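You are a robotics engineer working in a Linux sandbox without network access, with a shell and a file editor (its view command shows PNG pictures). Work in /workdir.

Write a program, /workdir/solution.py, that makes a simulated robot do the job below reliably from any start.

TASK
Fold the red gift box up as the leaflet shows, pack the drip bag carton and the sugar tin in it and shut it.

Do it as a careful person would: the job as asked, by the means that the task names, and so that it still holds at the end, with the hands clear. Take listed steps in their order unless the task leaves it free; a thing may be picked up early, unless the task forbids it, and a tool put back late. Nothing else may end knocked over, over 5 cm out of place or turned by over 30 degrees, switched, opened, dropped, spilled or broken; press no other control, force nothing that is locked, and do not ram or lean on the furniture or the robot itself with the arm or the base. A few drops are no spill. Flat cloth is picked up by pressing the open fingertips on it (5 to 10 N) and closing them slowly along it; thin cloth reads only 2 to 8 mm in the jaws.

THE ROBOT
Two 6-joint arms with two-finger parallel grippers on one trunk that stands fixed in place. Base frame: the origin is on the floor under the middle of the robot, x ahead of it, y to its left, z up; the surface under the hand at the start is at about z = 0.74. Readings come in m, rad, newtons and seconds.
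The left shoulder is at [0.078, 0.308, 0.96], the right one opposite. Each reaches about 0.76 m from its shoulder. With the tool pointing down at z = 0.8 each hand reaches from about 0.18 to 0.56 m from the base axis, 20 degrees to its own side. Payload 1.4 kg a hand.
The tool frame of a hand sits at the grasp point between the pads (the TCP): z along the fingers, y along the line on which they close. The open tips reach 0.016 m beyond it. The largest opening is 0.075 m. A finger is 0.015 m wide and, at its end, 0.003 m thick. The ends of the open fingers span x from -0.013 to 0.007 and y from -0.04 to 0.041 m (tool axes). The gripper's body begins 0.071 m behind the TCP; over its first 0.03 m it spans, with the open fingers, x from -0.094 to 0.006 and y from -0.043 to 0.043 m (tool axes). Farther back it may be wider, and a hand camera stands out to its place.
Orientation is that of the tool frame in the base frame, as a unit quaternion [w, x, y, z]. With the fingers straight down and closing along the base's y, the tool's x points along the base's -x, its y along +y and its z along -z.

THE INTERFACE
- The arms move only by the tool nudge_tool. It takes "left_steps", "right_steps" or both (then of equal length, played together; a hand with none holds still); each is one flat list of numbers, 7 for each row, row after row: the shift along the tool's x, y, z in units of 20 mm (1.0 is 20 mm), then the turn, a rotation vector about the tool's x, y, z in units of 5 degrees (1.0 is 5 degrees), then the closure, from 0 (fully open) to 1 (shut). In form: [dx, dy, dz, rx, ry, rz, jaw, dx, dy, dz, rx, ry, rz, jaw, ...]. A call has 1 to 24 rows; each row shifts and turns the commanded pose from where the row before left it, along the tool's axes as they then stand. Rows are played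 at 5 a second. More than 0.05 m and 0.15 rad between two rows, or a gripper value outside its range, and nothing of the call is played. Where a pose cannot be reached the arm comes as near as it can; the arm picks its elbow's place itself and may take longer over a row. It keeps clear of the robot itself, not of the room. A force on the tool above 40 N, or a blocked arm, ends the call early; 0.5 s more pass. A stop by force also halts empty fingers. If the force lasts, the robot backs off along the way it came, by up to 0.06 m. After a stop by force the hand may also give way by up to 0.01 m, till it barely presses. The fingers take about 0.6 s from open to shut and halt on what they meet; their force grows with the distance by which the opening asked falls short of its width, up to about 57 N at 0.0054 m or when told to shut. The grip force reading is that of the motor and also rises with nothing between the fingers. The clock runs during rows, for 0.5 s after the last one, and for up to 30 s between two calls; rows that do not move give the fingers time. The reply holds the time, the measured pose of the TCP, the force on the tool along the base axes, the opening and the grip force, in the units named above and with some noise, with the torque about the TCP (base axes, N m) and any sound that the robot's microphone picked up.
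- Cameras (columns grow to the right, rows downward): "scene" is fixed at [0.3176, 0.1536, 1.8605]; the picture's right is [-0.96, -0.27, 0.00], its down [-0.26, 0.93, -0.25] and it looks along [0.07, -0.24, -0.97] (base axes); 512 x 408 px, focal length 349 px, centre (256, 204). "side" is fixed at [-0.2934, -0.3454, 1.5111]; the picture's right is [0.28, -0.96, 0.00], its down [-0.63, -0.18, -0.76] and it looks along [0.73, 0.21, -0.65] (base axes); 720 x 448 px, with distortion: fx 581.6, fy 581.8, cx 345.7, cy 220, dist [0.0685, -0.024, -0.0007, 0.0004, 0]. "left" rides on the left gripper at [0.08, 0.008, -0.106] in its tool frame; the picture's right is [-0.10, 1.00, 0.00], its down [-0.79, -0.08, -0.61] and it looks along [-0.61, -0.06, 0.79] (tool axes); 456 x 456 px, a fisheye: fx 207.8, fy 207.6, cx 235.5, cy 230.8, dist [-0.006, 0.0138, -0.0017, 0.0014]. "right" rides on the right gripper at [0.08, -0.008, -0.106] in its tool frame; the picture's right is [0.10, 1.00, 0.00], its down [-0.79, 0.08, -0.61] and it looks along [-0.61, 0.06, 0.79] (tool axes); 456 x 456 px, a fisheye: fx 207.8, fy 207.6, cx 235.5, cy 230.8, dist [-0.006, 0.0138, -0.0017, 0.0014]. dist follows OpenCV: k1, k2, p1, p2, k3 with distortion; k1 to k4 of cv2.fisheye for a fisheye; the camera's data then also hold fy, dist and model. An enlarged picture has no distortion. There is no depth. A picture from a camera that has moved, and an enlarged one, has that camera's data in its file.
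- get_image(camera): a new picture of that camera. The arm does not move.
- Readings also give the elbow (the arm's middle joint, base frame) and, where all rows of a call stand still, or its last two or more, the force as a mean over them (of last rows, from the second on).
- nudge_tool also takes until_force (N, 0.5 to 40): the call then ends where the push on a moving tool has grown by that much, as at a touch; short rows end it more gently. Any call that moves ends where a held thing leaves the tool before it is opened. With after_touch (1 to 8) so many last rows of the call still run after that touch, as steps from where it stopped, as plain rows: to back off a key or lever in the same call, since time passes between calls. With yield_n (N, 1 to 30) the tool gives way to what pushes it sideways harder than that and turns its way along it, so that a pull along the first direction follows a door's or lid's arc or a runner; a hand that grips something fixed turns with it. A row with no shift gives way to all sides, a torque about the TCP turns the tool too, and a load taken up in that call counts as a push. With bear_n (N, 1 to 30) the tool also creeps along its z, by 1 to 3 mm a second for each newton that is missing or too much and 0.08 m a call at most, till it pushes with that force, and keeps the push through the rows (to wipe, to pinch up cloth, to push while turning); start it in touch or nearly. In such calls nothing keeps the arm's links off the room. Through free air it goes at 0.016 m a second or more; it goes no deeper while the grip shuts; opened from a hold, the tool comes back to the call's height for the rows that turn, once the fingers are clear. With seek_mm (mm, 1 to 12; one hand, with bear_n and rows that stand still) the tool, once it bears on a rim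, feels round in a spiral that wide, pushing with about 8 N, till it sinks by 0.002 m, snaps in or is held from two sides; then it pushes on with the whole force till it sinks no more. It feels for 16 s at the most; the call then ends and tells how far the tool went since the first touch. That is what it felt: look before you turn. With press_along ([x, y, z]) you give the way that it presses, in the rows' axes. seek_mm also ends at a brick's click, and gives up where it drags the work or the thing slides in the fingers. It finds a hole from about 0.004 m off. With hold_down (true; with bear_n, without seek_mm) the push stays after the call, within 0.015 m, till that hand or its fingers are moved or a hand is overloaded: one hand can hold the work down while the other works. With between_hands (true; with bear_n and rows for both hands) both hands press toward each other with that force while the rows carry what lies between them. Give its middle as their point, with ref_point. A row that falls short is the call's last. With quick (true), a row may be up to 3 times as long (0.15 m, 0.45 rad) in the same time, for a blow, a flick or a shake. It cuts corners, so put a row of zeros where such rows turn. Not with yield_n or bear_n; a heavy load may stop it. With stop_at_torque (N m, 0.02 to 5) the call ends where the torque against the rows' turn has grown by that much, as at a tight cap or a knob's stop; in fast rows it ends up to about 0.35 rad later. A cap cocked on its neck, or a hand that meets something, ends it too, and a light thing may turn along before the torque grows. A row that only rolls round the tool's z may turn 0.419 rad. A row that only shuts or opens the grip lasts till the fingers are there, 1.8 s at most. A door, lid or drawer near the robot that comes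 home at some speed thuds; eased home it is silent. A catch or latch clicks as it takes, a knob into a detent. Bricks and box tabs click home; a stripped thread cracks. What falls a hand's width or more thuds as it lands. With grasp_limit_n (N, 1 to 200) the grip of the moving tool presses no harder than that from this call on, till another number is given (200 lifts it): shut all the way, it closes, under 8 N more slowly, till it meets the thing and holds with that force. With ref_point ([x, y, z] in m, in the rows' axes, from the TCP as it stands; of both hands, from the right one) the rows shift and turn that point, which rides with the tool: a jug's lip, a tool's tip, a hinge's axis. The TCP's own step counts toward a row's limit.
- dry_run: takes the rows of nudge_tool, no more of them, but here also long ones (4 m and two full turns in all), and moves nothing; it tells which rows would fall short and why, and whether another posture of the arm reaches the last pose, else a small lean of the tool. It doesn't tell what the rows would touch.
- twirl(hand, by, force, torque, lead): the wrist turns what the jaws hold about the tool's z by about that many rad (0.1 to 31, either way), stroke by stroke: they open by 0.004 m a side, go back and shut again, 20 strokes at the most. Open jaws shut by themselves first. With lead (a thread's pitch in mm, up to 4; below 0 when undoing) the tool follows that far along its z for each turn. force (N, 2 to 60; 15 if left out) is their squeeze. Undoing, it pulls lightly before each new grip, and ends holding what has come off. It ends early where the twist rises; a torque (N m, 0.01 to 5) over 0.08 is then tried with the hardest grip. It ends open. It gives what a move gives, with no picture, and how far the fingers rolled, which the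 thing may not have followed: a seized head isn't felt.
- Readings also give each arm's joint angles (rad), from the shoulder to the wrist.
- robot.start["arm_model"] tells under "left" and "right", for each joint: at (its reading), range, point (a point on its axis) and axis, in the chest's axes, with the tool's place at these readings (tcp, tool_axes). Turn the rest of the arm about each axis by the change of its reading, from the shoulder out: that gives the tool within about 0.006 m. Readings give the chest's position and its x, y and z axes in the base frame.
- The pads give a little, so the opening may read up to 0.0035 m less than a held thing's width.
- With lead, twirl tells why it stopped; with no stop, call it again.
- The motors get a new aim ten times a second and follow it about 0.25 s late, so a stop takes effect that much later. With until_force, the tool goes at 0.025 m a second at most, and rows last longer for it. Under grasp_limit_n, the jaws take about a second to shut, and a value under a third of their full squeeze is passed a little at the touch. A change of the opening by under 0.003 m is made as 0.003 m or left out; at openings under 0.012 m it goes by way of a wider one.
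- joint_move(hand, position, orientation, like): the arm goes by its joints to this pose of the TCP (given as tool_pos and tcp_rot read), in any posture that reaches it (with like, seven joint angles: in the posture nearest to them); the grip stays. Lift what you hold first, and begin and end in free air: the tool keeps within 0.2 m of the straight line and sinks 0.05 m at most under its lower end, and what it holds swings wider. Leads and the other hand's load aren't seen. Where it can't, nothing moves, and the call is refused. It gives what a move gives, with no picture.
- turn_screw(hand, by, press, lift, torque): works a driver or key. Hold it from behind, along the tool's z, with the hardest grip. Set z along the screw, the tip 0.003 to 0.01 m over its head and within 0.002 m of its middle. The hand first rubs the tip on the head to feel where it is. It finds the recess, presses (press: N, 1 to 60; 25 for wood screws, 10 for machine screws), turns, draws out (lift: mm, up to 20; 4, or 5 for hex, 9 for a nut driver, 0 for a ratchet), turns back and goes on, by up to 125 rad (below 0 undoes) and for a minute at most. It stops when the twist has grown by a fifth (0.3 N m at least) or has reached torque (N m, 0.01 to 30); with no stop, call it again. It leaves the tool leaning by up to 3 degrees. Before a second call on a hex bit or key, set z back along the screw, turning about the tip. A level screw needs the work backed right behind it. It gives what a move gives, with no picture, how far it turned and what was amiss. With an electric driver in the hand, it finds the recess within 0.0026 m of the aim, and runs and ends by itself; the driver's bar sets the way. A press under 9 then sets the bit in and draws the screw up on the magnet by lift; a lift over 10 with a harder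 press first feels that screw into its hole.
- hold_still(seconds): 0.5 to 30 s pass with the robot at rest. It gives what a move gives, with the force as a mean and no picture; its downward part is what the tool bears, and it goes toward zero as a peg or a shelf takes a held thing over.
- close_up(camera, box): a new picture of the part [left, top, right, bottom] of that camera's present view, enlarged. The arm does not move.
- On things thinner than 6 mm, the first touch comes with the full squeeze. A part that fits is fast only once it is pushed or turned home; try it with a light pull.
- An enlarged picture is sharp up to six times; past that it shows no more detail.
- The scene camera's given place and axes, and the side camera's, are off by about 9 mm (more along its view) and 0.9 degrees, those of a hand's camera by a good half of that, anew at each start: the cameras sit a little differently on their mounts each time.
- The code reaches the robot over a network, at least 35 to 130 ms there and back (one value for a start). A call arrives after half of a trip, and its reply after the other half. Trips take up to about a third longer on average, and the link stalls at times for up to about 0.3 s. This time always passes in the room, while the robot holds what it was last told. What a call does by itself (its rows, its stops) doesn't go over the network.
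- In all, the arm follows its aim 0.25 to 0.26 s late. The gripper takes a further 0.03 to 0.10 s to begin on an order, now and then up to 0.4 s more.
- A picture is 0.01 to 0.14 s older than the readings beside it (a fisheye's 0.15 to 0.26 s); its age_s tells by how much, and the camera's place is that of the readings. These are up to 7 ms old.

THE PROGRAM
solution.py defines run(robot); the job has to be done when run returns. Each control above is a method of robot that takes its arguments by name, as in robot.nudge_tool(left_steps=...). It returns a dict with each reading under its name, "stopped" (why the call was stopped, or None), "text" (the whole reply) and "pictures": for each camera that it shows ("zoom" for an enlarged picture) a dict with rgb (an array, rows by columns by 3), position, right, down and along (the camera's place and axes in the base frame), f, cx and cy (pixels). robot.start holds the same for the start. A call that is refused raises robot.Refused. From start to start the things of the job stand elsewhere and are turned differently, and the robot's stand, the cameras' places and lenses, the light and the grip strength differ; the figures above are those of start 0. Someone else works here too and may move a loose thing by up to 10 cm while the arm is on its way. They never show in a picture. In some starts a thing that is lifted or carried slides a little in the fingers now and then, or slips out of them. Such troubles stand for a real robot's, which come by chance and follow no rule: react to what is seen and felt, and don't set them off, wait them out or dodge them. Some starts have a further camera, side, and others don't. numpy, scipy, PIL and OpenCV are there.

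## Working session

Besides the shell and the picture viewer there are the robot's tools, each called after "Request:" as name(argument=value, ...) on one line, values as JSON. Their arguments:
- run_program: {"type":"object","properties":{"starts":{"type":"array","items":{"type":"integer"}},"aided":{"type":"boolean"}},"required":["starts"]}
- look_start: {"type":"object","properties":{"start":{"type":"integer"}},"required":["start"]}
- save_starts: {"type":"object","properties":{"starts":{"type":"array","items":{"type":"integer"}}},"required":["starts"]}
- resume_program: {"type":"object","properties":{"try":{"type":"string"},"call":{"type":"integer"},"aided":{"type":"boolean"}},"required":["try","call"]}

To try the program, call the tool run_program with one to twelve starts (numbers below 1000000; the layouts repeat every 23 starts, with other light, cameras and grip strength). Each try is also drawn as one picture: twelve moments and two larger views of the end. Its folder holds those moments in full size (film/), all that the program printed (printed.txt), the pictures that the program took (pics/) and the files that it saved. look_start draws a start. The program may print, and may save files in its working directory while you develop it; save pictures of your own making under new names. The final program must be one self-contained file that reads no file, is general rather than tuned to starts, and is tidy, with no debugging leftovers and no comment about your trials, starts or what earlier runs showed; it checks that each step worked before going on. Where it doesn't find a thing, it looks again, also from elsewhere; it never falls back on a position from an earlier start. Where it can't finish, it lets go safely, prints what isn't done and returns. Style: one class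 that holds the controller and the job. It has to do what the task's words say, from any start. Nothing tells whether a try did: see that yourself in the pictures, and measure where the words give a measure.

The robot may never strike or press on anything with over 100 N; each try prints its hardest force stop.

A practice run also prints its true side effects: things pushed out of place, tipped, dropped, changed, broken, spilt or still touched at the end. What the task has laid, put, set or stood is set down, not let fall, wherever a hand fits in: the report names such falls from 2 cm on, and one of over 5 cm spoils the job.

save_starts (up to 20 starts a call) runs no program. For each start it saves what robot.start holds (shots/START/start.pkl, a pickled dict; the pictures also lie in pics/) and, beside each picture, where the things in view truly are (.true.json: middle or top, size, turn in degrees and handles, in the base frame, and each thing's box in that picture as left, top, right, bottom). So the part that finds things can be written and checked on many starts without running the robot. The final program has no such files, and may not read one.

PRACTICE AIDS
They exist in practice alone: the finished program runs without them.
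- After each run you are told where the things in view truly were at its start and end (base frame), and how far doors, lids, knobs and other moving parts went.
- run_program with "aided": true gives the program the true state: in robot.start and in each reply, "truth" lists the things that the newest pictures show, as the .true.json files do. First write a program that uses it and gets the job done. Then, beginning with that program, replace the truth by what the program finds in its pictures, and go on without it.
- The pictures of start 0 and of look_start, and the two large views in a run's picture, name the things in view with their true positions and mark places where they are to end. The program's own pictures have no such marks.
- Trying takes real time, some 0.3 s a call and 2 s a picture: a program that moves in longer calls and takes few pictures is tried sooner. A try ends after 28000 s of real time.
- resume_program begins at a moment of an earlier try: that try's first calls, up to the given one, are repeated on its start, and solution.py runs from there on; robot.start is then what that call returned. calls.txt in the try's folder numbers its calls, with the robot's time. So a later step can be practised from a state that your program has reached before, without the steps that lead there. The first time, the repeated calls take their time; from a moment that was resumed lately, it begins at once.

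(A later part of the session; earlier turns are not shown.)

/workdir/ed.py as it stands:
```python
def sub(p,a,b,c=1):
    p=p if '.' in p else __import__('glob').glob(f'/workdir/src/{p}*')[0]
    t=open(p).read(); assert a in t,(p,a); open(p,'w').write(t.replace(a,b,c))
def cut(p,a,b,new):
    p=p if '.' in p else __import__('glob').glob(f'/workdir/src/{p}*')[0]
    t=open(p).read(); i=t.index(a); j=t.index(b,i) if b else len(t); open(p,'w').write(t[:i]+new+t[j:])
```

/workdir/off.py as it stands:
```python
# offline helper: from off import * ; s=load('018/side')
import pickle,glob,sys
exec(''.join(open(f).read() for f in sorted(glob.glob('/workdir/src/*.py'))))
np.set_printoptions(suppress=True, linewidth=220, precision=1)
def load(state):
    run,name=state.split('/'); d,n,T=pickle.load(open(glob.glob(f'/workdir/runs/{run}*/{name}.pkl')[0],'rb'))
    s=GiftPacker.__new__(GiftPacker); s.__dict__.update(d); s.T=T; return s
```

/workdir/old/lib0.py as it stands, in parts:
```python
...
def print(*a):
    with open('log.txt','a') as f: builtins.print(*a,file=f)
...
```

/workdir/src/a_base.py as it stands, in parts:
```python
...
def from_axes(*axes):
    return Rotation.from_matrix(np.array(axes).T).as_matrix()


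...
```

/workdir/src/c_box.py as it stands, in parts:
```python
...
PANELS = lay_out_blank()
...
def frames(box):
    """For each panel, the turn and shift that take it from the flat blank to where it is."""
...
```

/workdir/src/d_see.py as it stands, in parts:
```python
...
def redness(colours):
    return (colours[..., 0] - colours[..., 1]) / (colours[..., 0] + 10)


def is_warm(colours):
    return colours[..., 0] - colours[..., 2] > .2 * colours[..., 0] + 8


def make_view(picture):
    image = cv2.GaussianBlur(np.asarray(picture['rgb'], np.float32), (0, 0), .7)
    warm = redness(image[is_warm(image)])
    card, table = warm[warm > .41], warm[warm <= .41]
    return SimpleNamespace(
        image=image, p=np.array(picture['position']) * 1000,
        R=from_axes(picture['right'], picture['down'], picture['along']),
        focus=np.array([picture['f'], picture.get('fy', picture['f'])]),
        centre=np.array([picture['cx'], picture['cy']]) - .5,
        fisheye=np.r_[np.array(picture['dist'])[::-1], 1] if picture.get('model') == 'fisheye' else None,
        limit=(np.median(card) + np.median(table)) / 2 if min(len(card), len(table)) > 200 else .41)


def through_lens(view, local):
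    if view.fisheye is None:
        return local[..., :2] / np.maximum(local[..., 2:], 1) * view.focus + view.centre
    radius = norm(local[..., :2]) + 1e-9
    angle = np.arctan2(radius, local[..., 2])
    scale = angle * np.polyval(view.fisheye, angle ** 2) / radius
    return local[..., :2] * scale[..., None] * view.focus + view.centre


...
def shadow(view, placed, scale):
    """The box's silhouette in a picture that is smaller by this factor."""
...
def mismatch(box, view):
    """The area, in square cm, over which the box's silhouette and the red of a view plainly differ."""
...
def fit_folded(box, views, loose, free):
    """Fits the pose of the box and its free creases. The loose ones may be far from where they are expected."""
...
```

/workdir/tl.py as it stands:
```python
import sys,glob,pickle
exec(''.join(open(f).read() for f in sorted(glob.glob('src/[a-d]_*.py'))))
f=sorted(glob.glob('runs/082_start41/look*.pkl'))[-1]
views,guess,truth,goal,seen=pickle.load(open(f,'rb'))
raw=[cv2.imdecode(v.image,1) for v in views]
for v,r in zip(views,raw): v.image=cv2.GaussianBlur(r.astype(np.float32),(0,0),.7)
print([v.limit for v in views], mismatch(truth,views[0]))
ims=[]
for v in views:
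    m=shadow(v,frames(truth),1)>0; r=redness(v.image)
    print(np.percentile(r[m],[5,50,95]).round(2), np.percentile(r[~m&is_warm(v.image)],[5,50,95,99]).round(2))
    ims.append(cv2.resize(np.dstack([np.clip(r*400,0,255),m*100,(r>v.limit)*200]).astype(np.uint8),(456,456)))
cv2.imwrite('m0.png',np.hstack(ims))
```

View /workdir/m0.png

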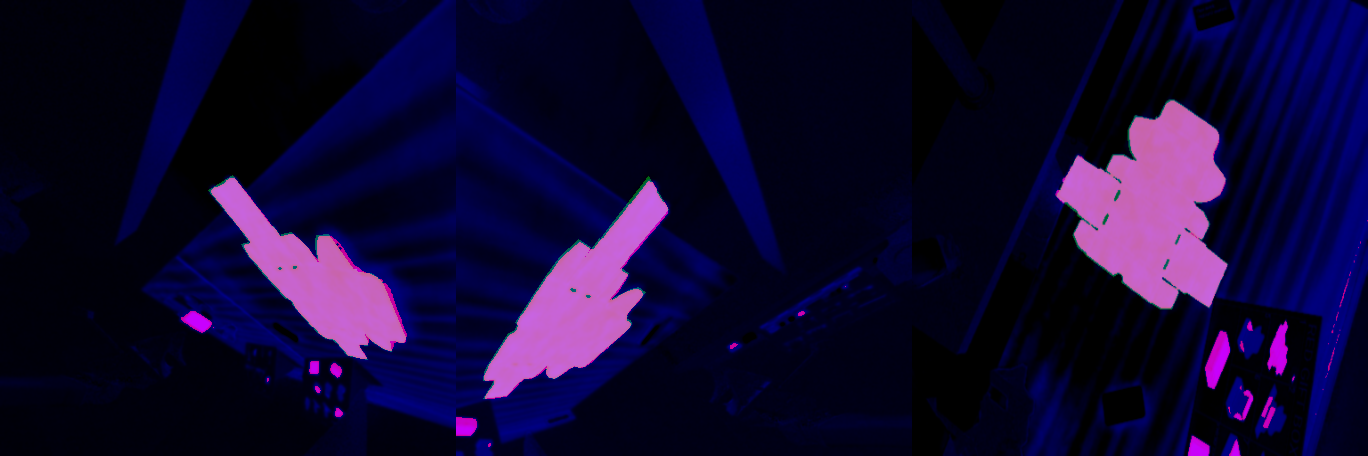

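```bash
cd /workdir && cat >> tl.py <<'E'
import json
def load(n):
    j=json.load(open(f'runs/082_start41/pics/{n}_zoom.json')); j['rgb']=cv2.imread(f'runs/082_start41/pics/{n}_zoom.png')[...,::-1]; return make_view(j)
o=load(231); v=load(228); v.p=views[2].p; v.R=views[2].R@o.R.T@v.R; v.spread=views[2].spread
print(v.limit, mismatch(truth,v), mismatch(guess,v))
V=[v]+views[:2]
free=list(PANELS)[1:]
for loose in (['lid'],free):
    s,b=fit_folded(guess,V,loose,free); print(round(s),{k:round(x) for k,x in b.items() if abs(x)>2},mismatch(b,v))
m=shadow(v,frames(b),1)>0; r=redness(v.image)
cv2.imwrite('m0.png',np.dstack([np.clip(r*400,0,255),m*100,(r>v.limit)*200]).astype(np.uint8))
print({k:round(x) for k,x in guess.items() if abs(x)>2})
E
python tl.py; ./S 082 41 . slant_lid | sed 's/ IK MISS[^|]*|//g'
```

```text
[np.float32(0.34455463), np.float32(0.35476726), np.float32(0.34218577)] 0.0
[0.39 0.5  0.53] [0.11 0.19 0.29 0.47]
[0.38 0.52 0.55] [0.11 0.19 0.27 0.41]
[0.39 0.48 0.52] [0.1  0.2  0.33 0.59]
0.39127618 125.29579154060006 122.76528344804349
891 {'lid': 8, 'z': 749, 'x': 419, 'y': -44, 'yaw': -4} 123.29989783379489
894 {'front': -2, 'lid': 8, 'left back ear': -5, 'z': 749, 'x': 419, 'y': -44, 'yaw': -4} 122.23066906229211
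{'lid': 7, 'z': 749, 'x': 419, 'y': -45, 'yaw': -4}
gauge [ 6.5 -0.1 0.4 -0.5]|[49] cal [11] real 57 dbox [0 0 0 0 0]|[57]
>> put_aside|[82]
>> put_aside|[102]
>> drag_blank|[111] dbox [ 1 -1 0 -1 0]
>> drag_blank 1|gauge [ 6.2 -0.8 0.5 0.1]|[166] cal [11, 13] real 245 dbox [0 0 0 0 0]|[166]
>> slant_lid|~ lid=28 tuck=8| LOOK views=12|[201] END t=420 real 396 lid=9 tuck=0|
```

View /workdir/m0.png

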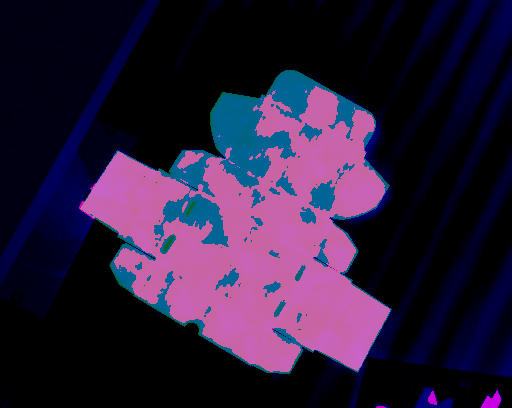

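```bash
cd /workdir && python - <<'E'
from ed import *
cut('d_', "def make_view(picture):", "def through_lens", '''def card_limit(image):
    """The redness that parts the card from the table. Where it is overexposed, the card is known by its hue."""
    warm = image[is_warm(image)]
    (r, g, b), red = warm.T, redness(warm)
    card = (red > .41) | ((r > 235) & (r - g > np.maximum(60, 2 * (g - b))))
    return (np.median(np.r_[red[card], [.6] * 200]) + np.median(np.r_[red[~card], [.1] * 200])) / 2


def make_view(picture):
    image = cv2.GaussianBlur(np.asarray(picture['rgb'], np.float32), (0, 0), .7)
    return SimpleNamespace(
        image=image, limit=card_limit(image), p=np.array(picture['position']) * 1000,
        R=from_axes(picture['right'], picture['down'], picture['along']),
        focus=np.array([picture['f'], picture.get('fy', picture['f'])]),
        centre=np.array([picture['cx'], picture['cy']]) - .5,
        fisheye=np.r_[np.array(picture['dist'])[::-1], 1] if picture.get('model') == 'fisheye' else None)


''')
E
cat > tl2.py <<'E'
import sys,glob,pickle,json
exec(''.join(open(f).read() for f in sorted(glob.glob('src/[a-d]_*.py'))))
def old(image):
    warm=redness(image[is_warm(image)]); c,t=warm[warm>.41],warm[warm<=.41]
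    return (np.median(c)+np.median(t))/2 if min(len(c),len(t))>200 else .41
im=cv2.GaussianBlur(cv2.imread('runs/082_start41/pics/228_zoom.png')[...,::-1].astype(np.float32),(0,0),.7); print(old(im),card_limit(im),im[150,240],im[300,330])
for d in sorted(glob.glob('runs/07[17]_*')+glob.glob('runs/082_*')):
    R=[]
    for f in sorted(glob.glob(d+'/look*.pkl'))[::2]:
        views,guess,truth=pickle.load(open(f,'rb'))[:3]
        for v in views:
            v.image=cv2.GaussianBlur(cv2.imdecode(v.image,1).astype(np.float32),(0,0),.7)
            m=shadow(v,frames(truth),1); r=redness(v.image); inn=cv2.erode(m,np.ones((9,9)))>0; out=(cv2.dilate(m,np.ones((41,41)))-cv2.dilate(m,np.ones((11,11))))>0
            L=card_limit(v.image); R.append([L-old(v.image),np.percentile(r[inn],15)-L,L-np.percentile(r[out],95),np.median(r[inn]),np.percentile(r[out],95)])
    if R:
        R=np.array(R); print(d[5:],'dL %.2f  card margin %.2f table margin %.2f | card min %.2f table max %.2f'%(abs(R[:,0]).max(),R[:,1].min(),R[:,2].min(),R[:,3].min(),R[:,4].max()))
E
python tl2.py
```

```text
0.39127618 0.27406366914510727 [253.5886  159.1101  142.34926] [253.56049 136.17293 121.88975]
071_start46 dL 0.01  card margin -0.52 table margin -0.04 | card min 0.40 table max 0.40
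071_start48 dL 0.00  card margin -0.65 table margin 0.11 | card min 0.60 table max 0.27
071_start49 dL 0.01  card margin 0.05 table margin 0.05 | card min 0.39 table max 0.25
071_start50 dL 0.00  card margin -0.51 table margin 0.11 | card min 0.51 table max 0.24
071_start52 dL 0.00  card margin -0.39 table margin 0.08 | card min 0.38 table max 0.24
071_start53 dL 0.00  card margin 0.12 table margin 0.03 | card min 0.47 table max 0.28
071_start55 dL 0.00  card margin -0.52 table margin 0.10 | card min 0.55 table max 0.31
071_start56 dL 0.00  card margin 0.13 table margin 0.11 | card min 0.51 table max 0.23
071_start60 dL 0.00  card margin -0.49 table margin 0.08 | card min 0.48 table max 0.32
071_start67 dL 0.05  card margin -0.33 table margin 0.06 | card min 0.44 table max 0.28
077_start49 dL 0.00  card margin 0.03 table margin 0.06 | card min 0.39 table max 0.24
077_start51 dL 0.00  card margin -0.51 table margin 0.09 | card min 0.43 table max 0.25
077_start54 dL 0.00  card margin 0.15 table margin 0.14 | card min 0.50 table max 0.18
077_start56 dL 0.00  card margin -0.61 table margin 0.11 | card min 0.51 table max 0.23
077_start57 dL 0.00  card margin -0.36 table margin 0.08 | card min 0.49 table max 0.26
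077_start58 dL 0.01  card margin -0.49 table margin 0.07 | card min 0.41 table max 0.24
077_start61 dL 0.00  card margin -0.31 table margin -0.09 | card min 0.46 table max 0.41
077_start62 dL 0.00  card margin -0.54 table margin 0.07 | card min 0.56 table max 0.28
082_start24 dL 0.00  card margin -0.63 table margin 0.01 | card min 0.50 table max 0.34
082_start40 dL 0.00  card margin -0.36 table margin 0.08 | card min 0.49 table max 0.30
082_start41 dL 0.02  card margin 0.13 table margin 0.09 | card min 0.48 table max 0.25
082_start42 dL 0.00  card margin -0.38 table margin 0.06 | card min 0.47 table max 0.29
082_start43 dL 0.01  card margin -0.60 table margin 0.13 | card min 0.41 table max 0.13
082_start45 dL 0.00  card margin -0.61 table margin 0.09 | card min 0.46 table max 0.29
082_start49 dL 0.00  card margin -0.40 table margin 0.04 | card min 0.39 table max 0.25
082_start54 dL 0.00  card margin -0.38 table margin 0.14 | card min 0.50 table max 0.18
```

```bash
cd /workdir && cat > tl3.py <<'E'
import glob,pickle
from types import SimpleNamespace
for d in sorted(glob.glob('runs/077_*')+glob.glob('runs/082_*')):
    o=[]
    for f in sorted(glob.glob(d+'/look*.pkl')):
        _,g,t,goal,seen=pickle.load(open(f,'rb'))
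        k={'turning the box':'T','folding the left wing':'LW','folding the right wing':'RW','folding the tuck flap':'tk','packing the sugar tin':'p','shutting the lid':'sh'}.get(goal)
        if k: o.append('%s %d,%d,%d'%(k,t['x'],t['y'],(t['yaw']+180)%360-180))
    print(d[5:8],d[14:],' | '.join(o))
E
python tl3.py; cat chk.py
```

```text
077 49 T 401,-3,-90
077 51 T 409,0,-89 | T 392,1,-89 | p 392,1,-89 | p 392,1,-89 | p 392,1,-89 | LW 403,5,-95 | RW 412,1,-90 | tk 414,1,-91 | sh 414,0,-90
077 54 T 401,2,-89
077 56 T 405,0,-89 | p 409,3,-90 | LW 425,3,-95 | LW 439,1,-99 | LW 447,2,-103 | T 389,-1,-89 | RW 400,0,-85 | tk 401,0,-85 | sh 401,0,-84
077 57 T 402,1,-89 | p 409,-2,-88 | LW 422,2,-95 | T 391,2,-89 | RW 402,-1,-84 | tk 403,-1,-84 | sh 402,-1,-84
077 58 T 403,1,-89 | T 393,3,-89 | p 393,3,-89 | LW 404,8,-95 | RW 413,3,-91 | tk 415,3,-92 | sh 415,1,-90
077 61 T 401,0,-90 | p 409,-7,-90 | LW 421,-3,-96 | T 393,-1,-90 | RW 403,-4,-85 | tk 404,-5,-85 | sh 405,-6,-84
077 62 T 401,0,-89 | p 406,-3,-89 | LW 416,-1,-94 | T 390,3,-89 | RW 400,2,-85 | tk 400,2,-85 | sh 403,0,-83
082 24 T 401,2,-89 | p 405,-2,-88 | LW 416,-1,-95 | T 390,1,-89 | RW 407,2,-83 | RW 425,8,-75 | RW 437,9,-69 | tk 442,9,-71 | sh 441,8,-71
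082 40 T 401,-2,-89 | p 410,-8,-89 | LW 424,-4,-96 | T 395,-3,-89 | RW 407,-4,-84 | tk 409,-5,-86 | sh 410,-7,-84
082 41 
082 42 T 432,-3,-91 | T 398,-2,-90 | p 398,-2,-90 | LW 409,0,-96 | RW 420,-3,-90 | tk 421,-4,-91 | sh 415,-4,-89
082 43 T 399,-2,-90 | p 407,-6,-90 | LW 420,-5,-95 | LW 432,-3,-101 | T 394,-2,-90 | RW 406,-2,-85 | tk 407,-1,-85 | sh 407,0,-85
082 45 T 402,5,-89 | p 405,2,-89 | LW 418,6,-95 | T 392,3,-89 | RW 403,0,-83 | tk 404,0,-84 | sh 410,-1,-82
082 49 T 402,-2,-89 | p 411,-10,-90 | LW 424,-8,-96 | T 392,-2,-89 | RW 391,-6,-91 | RW 387,-12,-94 | RW 384,-19,-96 | RW 381,-26,-99
082 54 T 398,-1,-90 | p 402,-5,-89 | LW 413,-2,-94 | RW 424,-6,-89 | tk 425,-6,-89 | sh 425,-8,-88
from off import *
import body
from scipy.spatial import cKDTree
def log(*a): pass
class Fake(GiftPacker):
    def reset(s): s.worst={}; s.n=0
    def wait(s,t): pass
    def shot(s,*a): pass
    clicks=0; latched=set()
    def play(s,*a,**k): s.clicks+=1
    def joints(s,arm): return arm.order-arm.lag-levers(arm,arm.q)@arm.force/STIFFNESS
    def felt(s,arm): return arm.p
    def gap(s,arm): return max(arm.opening,2.2)
    def pts(s,arm):
        q=arm.q-arm.errors[:6]; p,R=true_pose(arm,q,arm.errors); p0,_,P,A=chain(arm,arm.q); P=P+p-p0
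        X,N=body.hand_pts(round(arm.opening/10)*10,arm.sign); X=[(X-TIP)@R.T+p]; N=[N]
        for n,v in body.arm_parts(P/1000,A).items():
            a,b=v[:10],v[10:]; c=np.vstack([a+(b-a)*t for t in np.linspace(0,1,12)]); X.append(c); N.append([n]*len(c))
        return np.vstack(X),np.concatenate(N)
    def note(s,k,v,info=''):
        if v<s.worst.get(k,(1e9,))[0]: s.worst[k]=(round(v),info)
    def order(s,arm):
        r=super().order(arm); p,R=true_pose(arm,arm.q-arm.errors[:6],arm.errors); s.n+=1
        at=(rz(-s.box['yaw'])@(arm.p-s.at(0,0))).round().astype(int).tolist(); w=arm.name[0]
        m=np.degrees(norm(rotvec(R@arm.R.T)))+norm(p-arm.p)
        if m>2: s.note(w+' IK',-m,f'{at} q{arm.q.round(1).tolist()}')
        if norm(arm.p-getattr(arm,'last',0))<8: return r
        arm.last=arm.p; X,N=me=s.pts(arm)
        d,n=body.plate_dist(X,N)
        if d<25: s.note(w+' plate',d,f'{n}{at}')
        d,a,b=body.pair_dist(me,s.pts(s.other(arm)))
        if d<25: s.note(w+' hands',d,f'{a}/{b}{at}')
        z=np.where(np.char.startswith(N,'f0'),99,X[:,2]-s.box['z']); i=z.argmin()
        if z[i]<8: s.note(w+' table',z[i],f'{N[i]}{at}')
        for name,(Rp,t) in frames(s.box).items():
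            if name not in s.watch: continue
            Y=(X-t)@Rp; near=np.nonzero(abs(Y[:,2])<4)[0]
            if len(near):
                dd=[-cv2.pointPolygonTest(PANELS[name].outline,tuple(Y[i,:2]),True) for i in near]; i=int(np.argmin(dd))
                if dd[i]<2: s.note(f'{w} hits {name}',dd[i],f'{N[near[i]]}{at}')
        return r
    def tell(s,*a):
        if s.worst: print(a[0],'|','; '.join(f'{k} {v[0]} {v[1]}' for k,v in s.worst.items()))
        s.reset()
def fake(state):
    s=load(state); s.__class__=Fake; s.reset(); s.watch=[]
    for a in s.arms:
        if len(a.aim)==2: a.aim=a.sent=(*a.aim,a.opening)
    return s
LID=['lid','tuck','left wing','right wing']
def panel_pts(box,names):
    out={}
    for n in names:
        o=PANELS[n].outline; x,y=np.meshgrid(np.arange(o[:,0].min(),o[:,0].max(),4),np.arange(o[:,1].min(),o[:,1].max(),4))
        g=np.array([[a,b,0] for a,b in zip(x.ravel(),y.ravel()) if cv2.pointPolygonTest(o,(float(a),float(b)),False)>=0]+list(RIMS[n][0])); R,t=frames(box)[n]; out[n]=g@R.T+t
    return cKDTree(np.vstack(list(out.values())))
def pose(s,arm,p,R,opening=0):
    arm.q,m=solve(arm,p,R); arm.p,arm.R,arm.opening=p,R,opening
    lim=np.minimum(arm.q-arm.errors[:6]-arm.low,arm.high-arm.q+arm.errors[:6])[[0,3,4,5]].min()
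    return (np.degrees(lim) if m<2 else -m)
def gaps(s,arm,tree,skip=0):
    X,N=me=s.pts(arm); far=norm(X-arm.p)>skip
    return round(tree.query(X[far])[0].min()), round((X[norm(X-arm.p)>25,2]-s.box['z']).min()), round(body.pair_dist(me,s.pts(s.other(arm)))[0]), round(body.plate_dist(X,N)[0])
```

```bash
cd /workdir && for s in 24 43; do ./S 082 $s fold_wing fold_tuck | cut -c1-220; done; grep -h -A3 ">> fold_wing" runs/082_start{40,42,45,54}/log.txt | grep dwell | sed 's/.*dwell//' | tr '\n' '|'; echo; for s in 24 43 49 54; do ./S 082 $s slant_side put_in | grep -v put_in | cut -c1-150; done
```

```text
>> fold_wing|[520] pinch 2.9 dbox [ 1 -1 0 1 0] back=91 lid=14 tuck=1|~ dbox [ 3 7 0 -2 0] LW=160|[539] dbox [ 0 -1 0 0 0] LW=94 lid=4 tuck=-1
>> turn_box|[542] pinch 2.2|[550] back=90
>> fold_wing|[557] pinch 2.1 dbox [-1 -1 0 0 0] lid=18 tuck=1|~ dbox [-2 7 0 3 0] lid=16 RW=81 tuck=7|[576] dbox [ 0 -1 0 0 0] lid=4 RW=62 tuck=-0
>> fold_wing 1|[583] pinch 2.1 lid=18 tuck=1|~ dbox [-5 11 0 4 0] lid=17 RW=84 tuck=5|[602] dbox [-1 -1 0 0 0] lid=4 RW=64 tuck=-1
>> fold_wing 2|[609] pinch 2.1 lid=18 tuck=1| IK MISS 614 (6, 'right', [520.0, -159.0, 900.0], [-0.03, 1.25, 0.53, 1.53, 0.48, -0.19])|~ dbox [-2 5 0 2 0] RW=157 tuck=2|[628] dbox [-1 -1 0 0 0] lid=4 RW=89 tuck=-0
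>> fold_tuck|
>> fold_wing|[534] pinch 2.1 back=91 lid=13 tuck=3|~ dbox [ 1 7 0 -3 0] back=90 LW=84 lid=12 tuck=7|[553] dbox [1 0 0 0 0] LW=65 lid=4 tuck=-0
>> fold_wing 1|[560] pinch 2.1 LBE=90 LFE=90 LO=90 lid=16 tuck=1|~ dbox [ 1 6 0 -2 0] LO=90 LW=172 lid=14 tuck=5|[579] dbox [-1 0 0 0 0] LW=101 lid=4 tuck=-0
>> turn_box|[582] pinch 2.1 dbox [-1 1 0 0 0]|[590] dbox [0 0 0 0 0]
>> fold_wing|[597] pinch 2.1 lid=17 RO=90 tuck=3|~ dbox [-2 7 0 2 0] RO=90 RW=158 tuck=4|[616] dbox [1 0 0 0 0] lid=4 RW=92 tuck=1
>> fold_tuck|
 dbox [ 0  4  0 -1  0] LO=90 LW=156 lid=14| dbox [-2  5  0  2  0] back=90 RW=159 tuck=4| dbox [ 1  3 -1 -2  0] LW=158 lid=15| dbox [ 1  2 -1  1  0] RW=165 tuck=2| dbox [ 0  4  0 -1  0] back=90 LW=161 lid=15| dbox [-2  3  0  1  0] RW=157| dbox [ 1  4  0 -1  0] LO=90 LW=161 tuck=3| dbox [-1  3  0  2  0] RW=160|
>> slant_side|~ RI=19 RT=19|[373] dbox [1 0 0 0 0] RI=7 RT=6
>> fold_side|~ RBE=89 RFE=89 RI=31 RO=88 RT=98| HEARD 387 heard: click, click|[403] dbox [0 0 0 1 0] RI=86 RO=90 RT=93
>> slant_side|~ dbox [1 0 0 1 0] LI=19 LT=16|[421] dbox [ 0 -1 0 0 0] LI=7 LT=4
>> fold_side|~ back=89 LBE=94 LI=28 LO=90 LT=98| HEARD 435 heard: click, click|[456] dbox [ 0 -1 0 1 0] front=89 LBE=90 LI=86 LT=93
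>> slant_side|~ RI=26 RT=14|[368] dbox [0 1 0 0 0] RI=11 RT=-0
>> slant_side 1|~ RI=26 RT=10|[385] dbox [0 0 0 0 0] RI=12 RT=1
>> fold_side|~ RBE=89 RFE=89 RI=36 RO=88 RT=98| HEARD 400 heard: click, click|[415] dbox [ 0 1 0 -1 0] RI=86 RO=90 RT=94
>> slant_side|~ dbox [-1 2 0 -1 0] LI=22 LT=17|[433] dbox [ 0 1 0 -1 0] LI=9 LT=6
>> fold_side|~ LI=29 LO=88 LT=98| HEARD 447 heard: click, click|[468] back=89 front=89 LI=86 LO=90 LT=93
>> slant_side|~ dbox [1 2 0 0 0] RI=22 RT=16|[366] dbox [1 1 0 0 0] RI=9 RT=4
>> fold_side|~ RBE=89 RFE=90 RI=31 RO=89 RT=98| HEARD 381 heard: click, click|[396] dbox [1 0 0 0 0] RI=86 RT=94
>> slant_side|~ LI=19 LT=16|[415] dbox [0 0 0 0 0] LI=7 LT=4
>> fold_side|~ dbox [0 1 0 0 0] LFE=90 LI=36 LO=88 LT=99| HEARD 429 heard: click, click| IK MISS 446 (13, 'left', [270.0, 450.0, 1000.0], [-0.5, 0.07,
>> slant_side|~ RI=22 RT=16|[366] RI=9 RT=4
>> fold_side|~ RFE=89 RI=32 RO=88 RT=98| HEARD 381 heard: click, click|[396] RBE=90 RI=86 RO=90 RT=94
>> slant_side|~ LI=22 LT=15|[414] LI=8 LT=2
>> fold_side|~ LFE=89 LI=32 LO=88 LT=98| HEARD 428 heard: click, click|[449] dbox [1 0 0 0 0] back=89 front=89 LI=86 LO=90 LT=93
```

```bash
cd /workdir && wc -l src/*.py && cat mk && cat main.tmp && cat ed.py
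```

```text
   78 src/a_base.py
   81 src/b_arm.py
  117 src/c_box.py
  341 src/d_see.py
  250 src/e_move.py
  145 src/f_look.py
   49 src/g_drag.py
  165 src/h_walls.py
  149 src/i_sides.py
  129 src/j_pack.py
  103 src/k_lid.py
  117 src/l_job.py
 1724 total
#!/bin/bash
# ./mk -> final solution; ./mk - <<E (dev main) -> dev solution
cd /workdir
if [ -z "$1" ]; then cat src/*.py > solution.py; else cat src/*.py dev.py > solution.py; cat "$1" >> solution.py; fi
python -m py_compile solution.py
def main(robot):
    s=begin(robot); s.work(); s.tell('END t=%.0f real %.0f'%(s.reading['t'],time.time()-T0))
def sub(p,a,b,c=1):
    p=p if '.' in p else __import__('glob').glob(f'/workdir/src/{p}*')[0]
    t=open(p).read(); assert a in t,(p,a); open(p,'w').write(t.replace(a,b,c))
def cut(p,a,b,new):
    p=p if '.' in p else __import__('glob').glob(f'/workdir/src/{p}*')[0]
    t=open(p).read(); i=t.index(a); j=t.index(b,i) if b else len(t); open(p,'w').write(t[:i]+new+t[j:])
```

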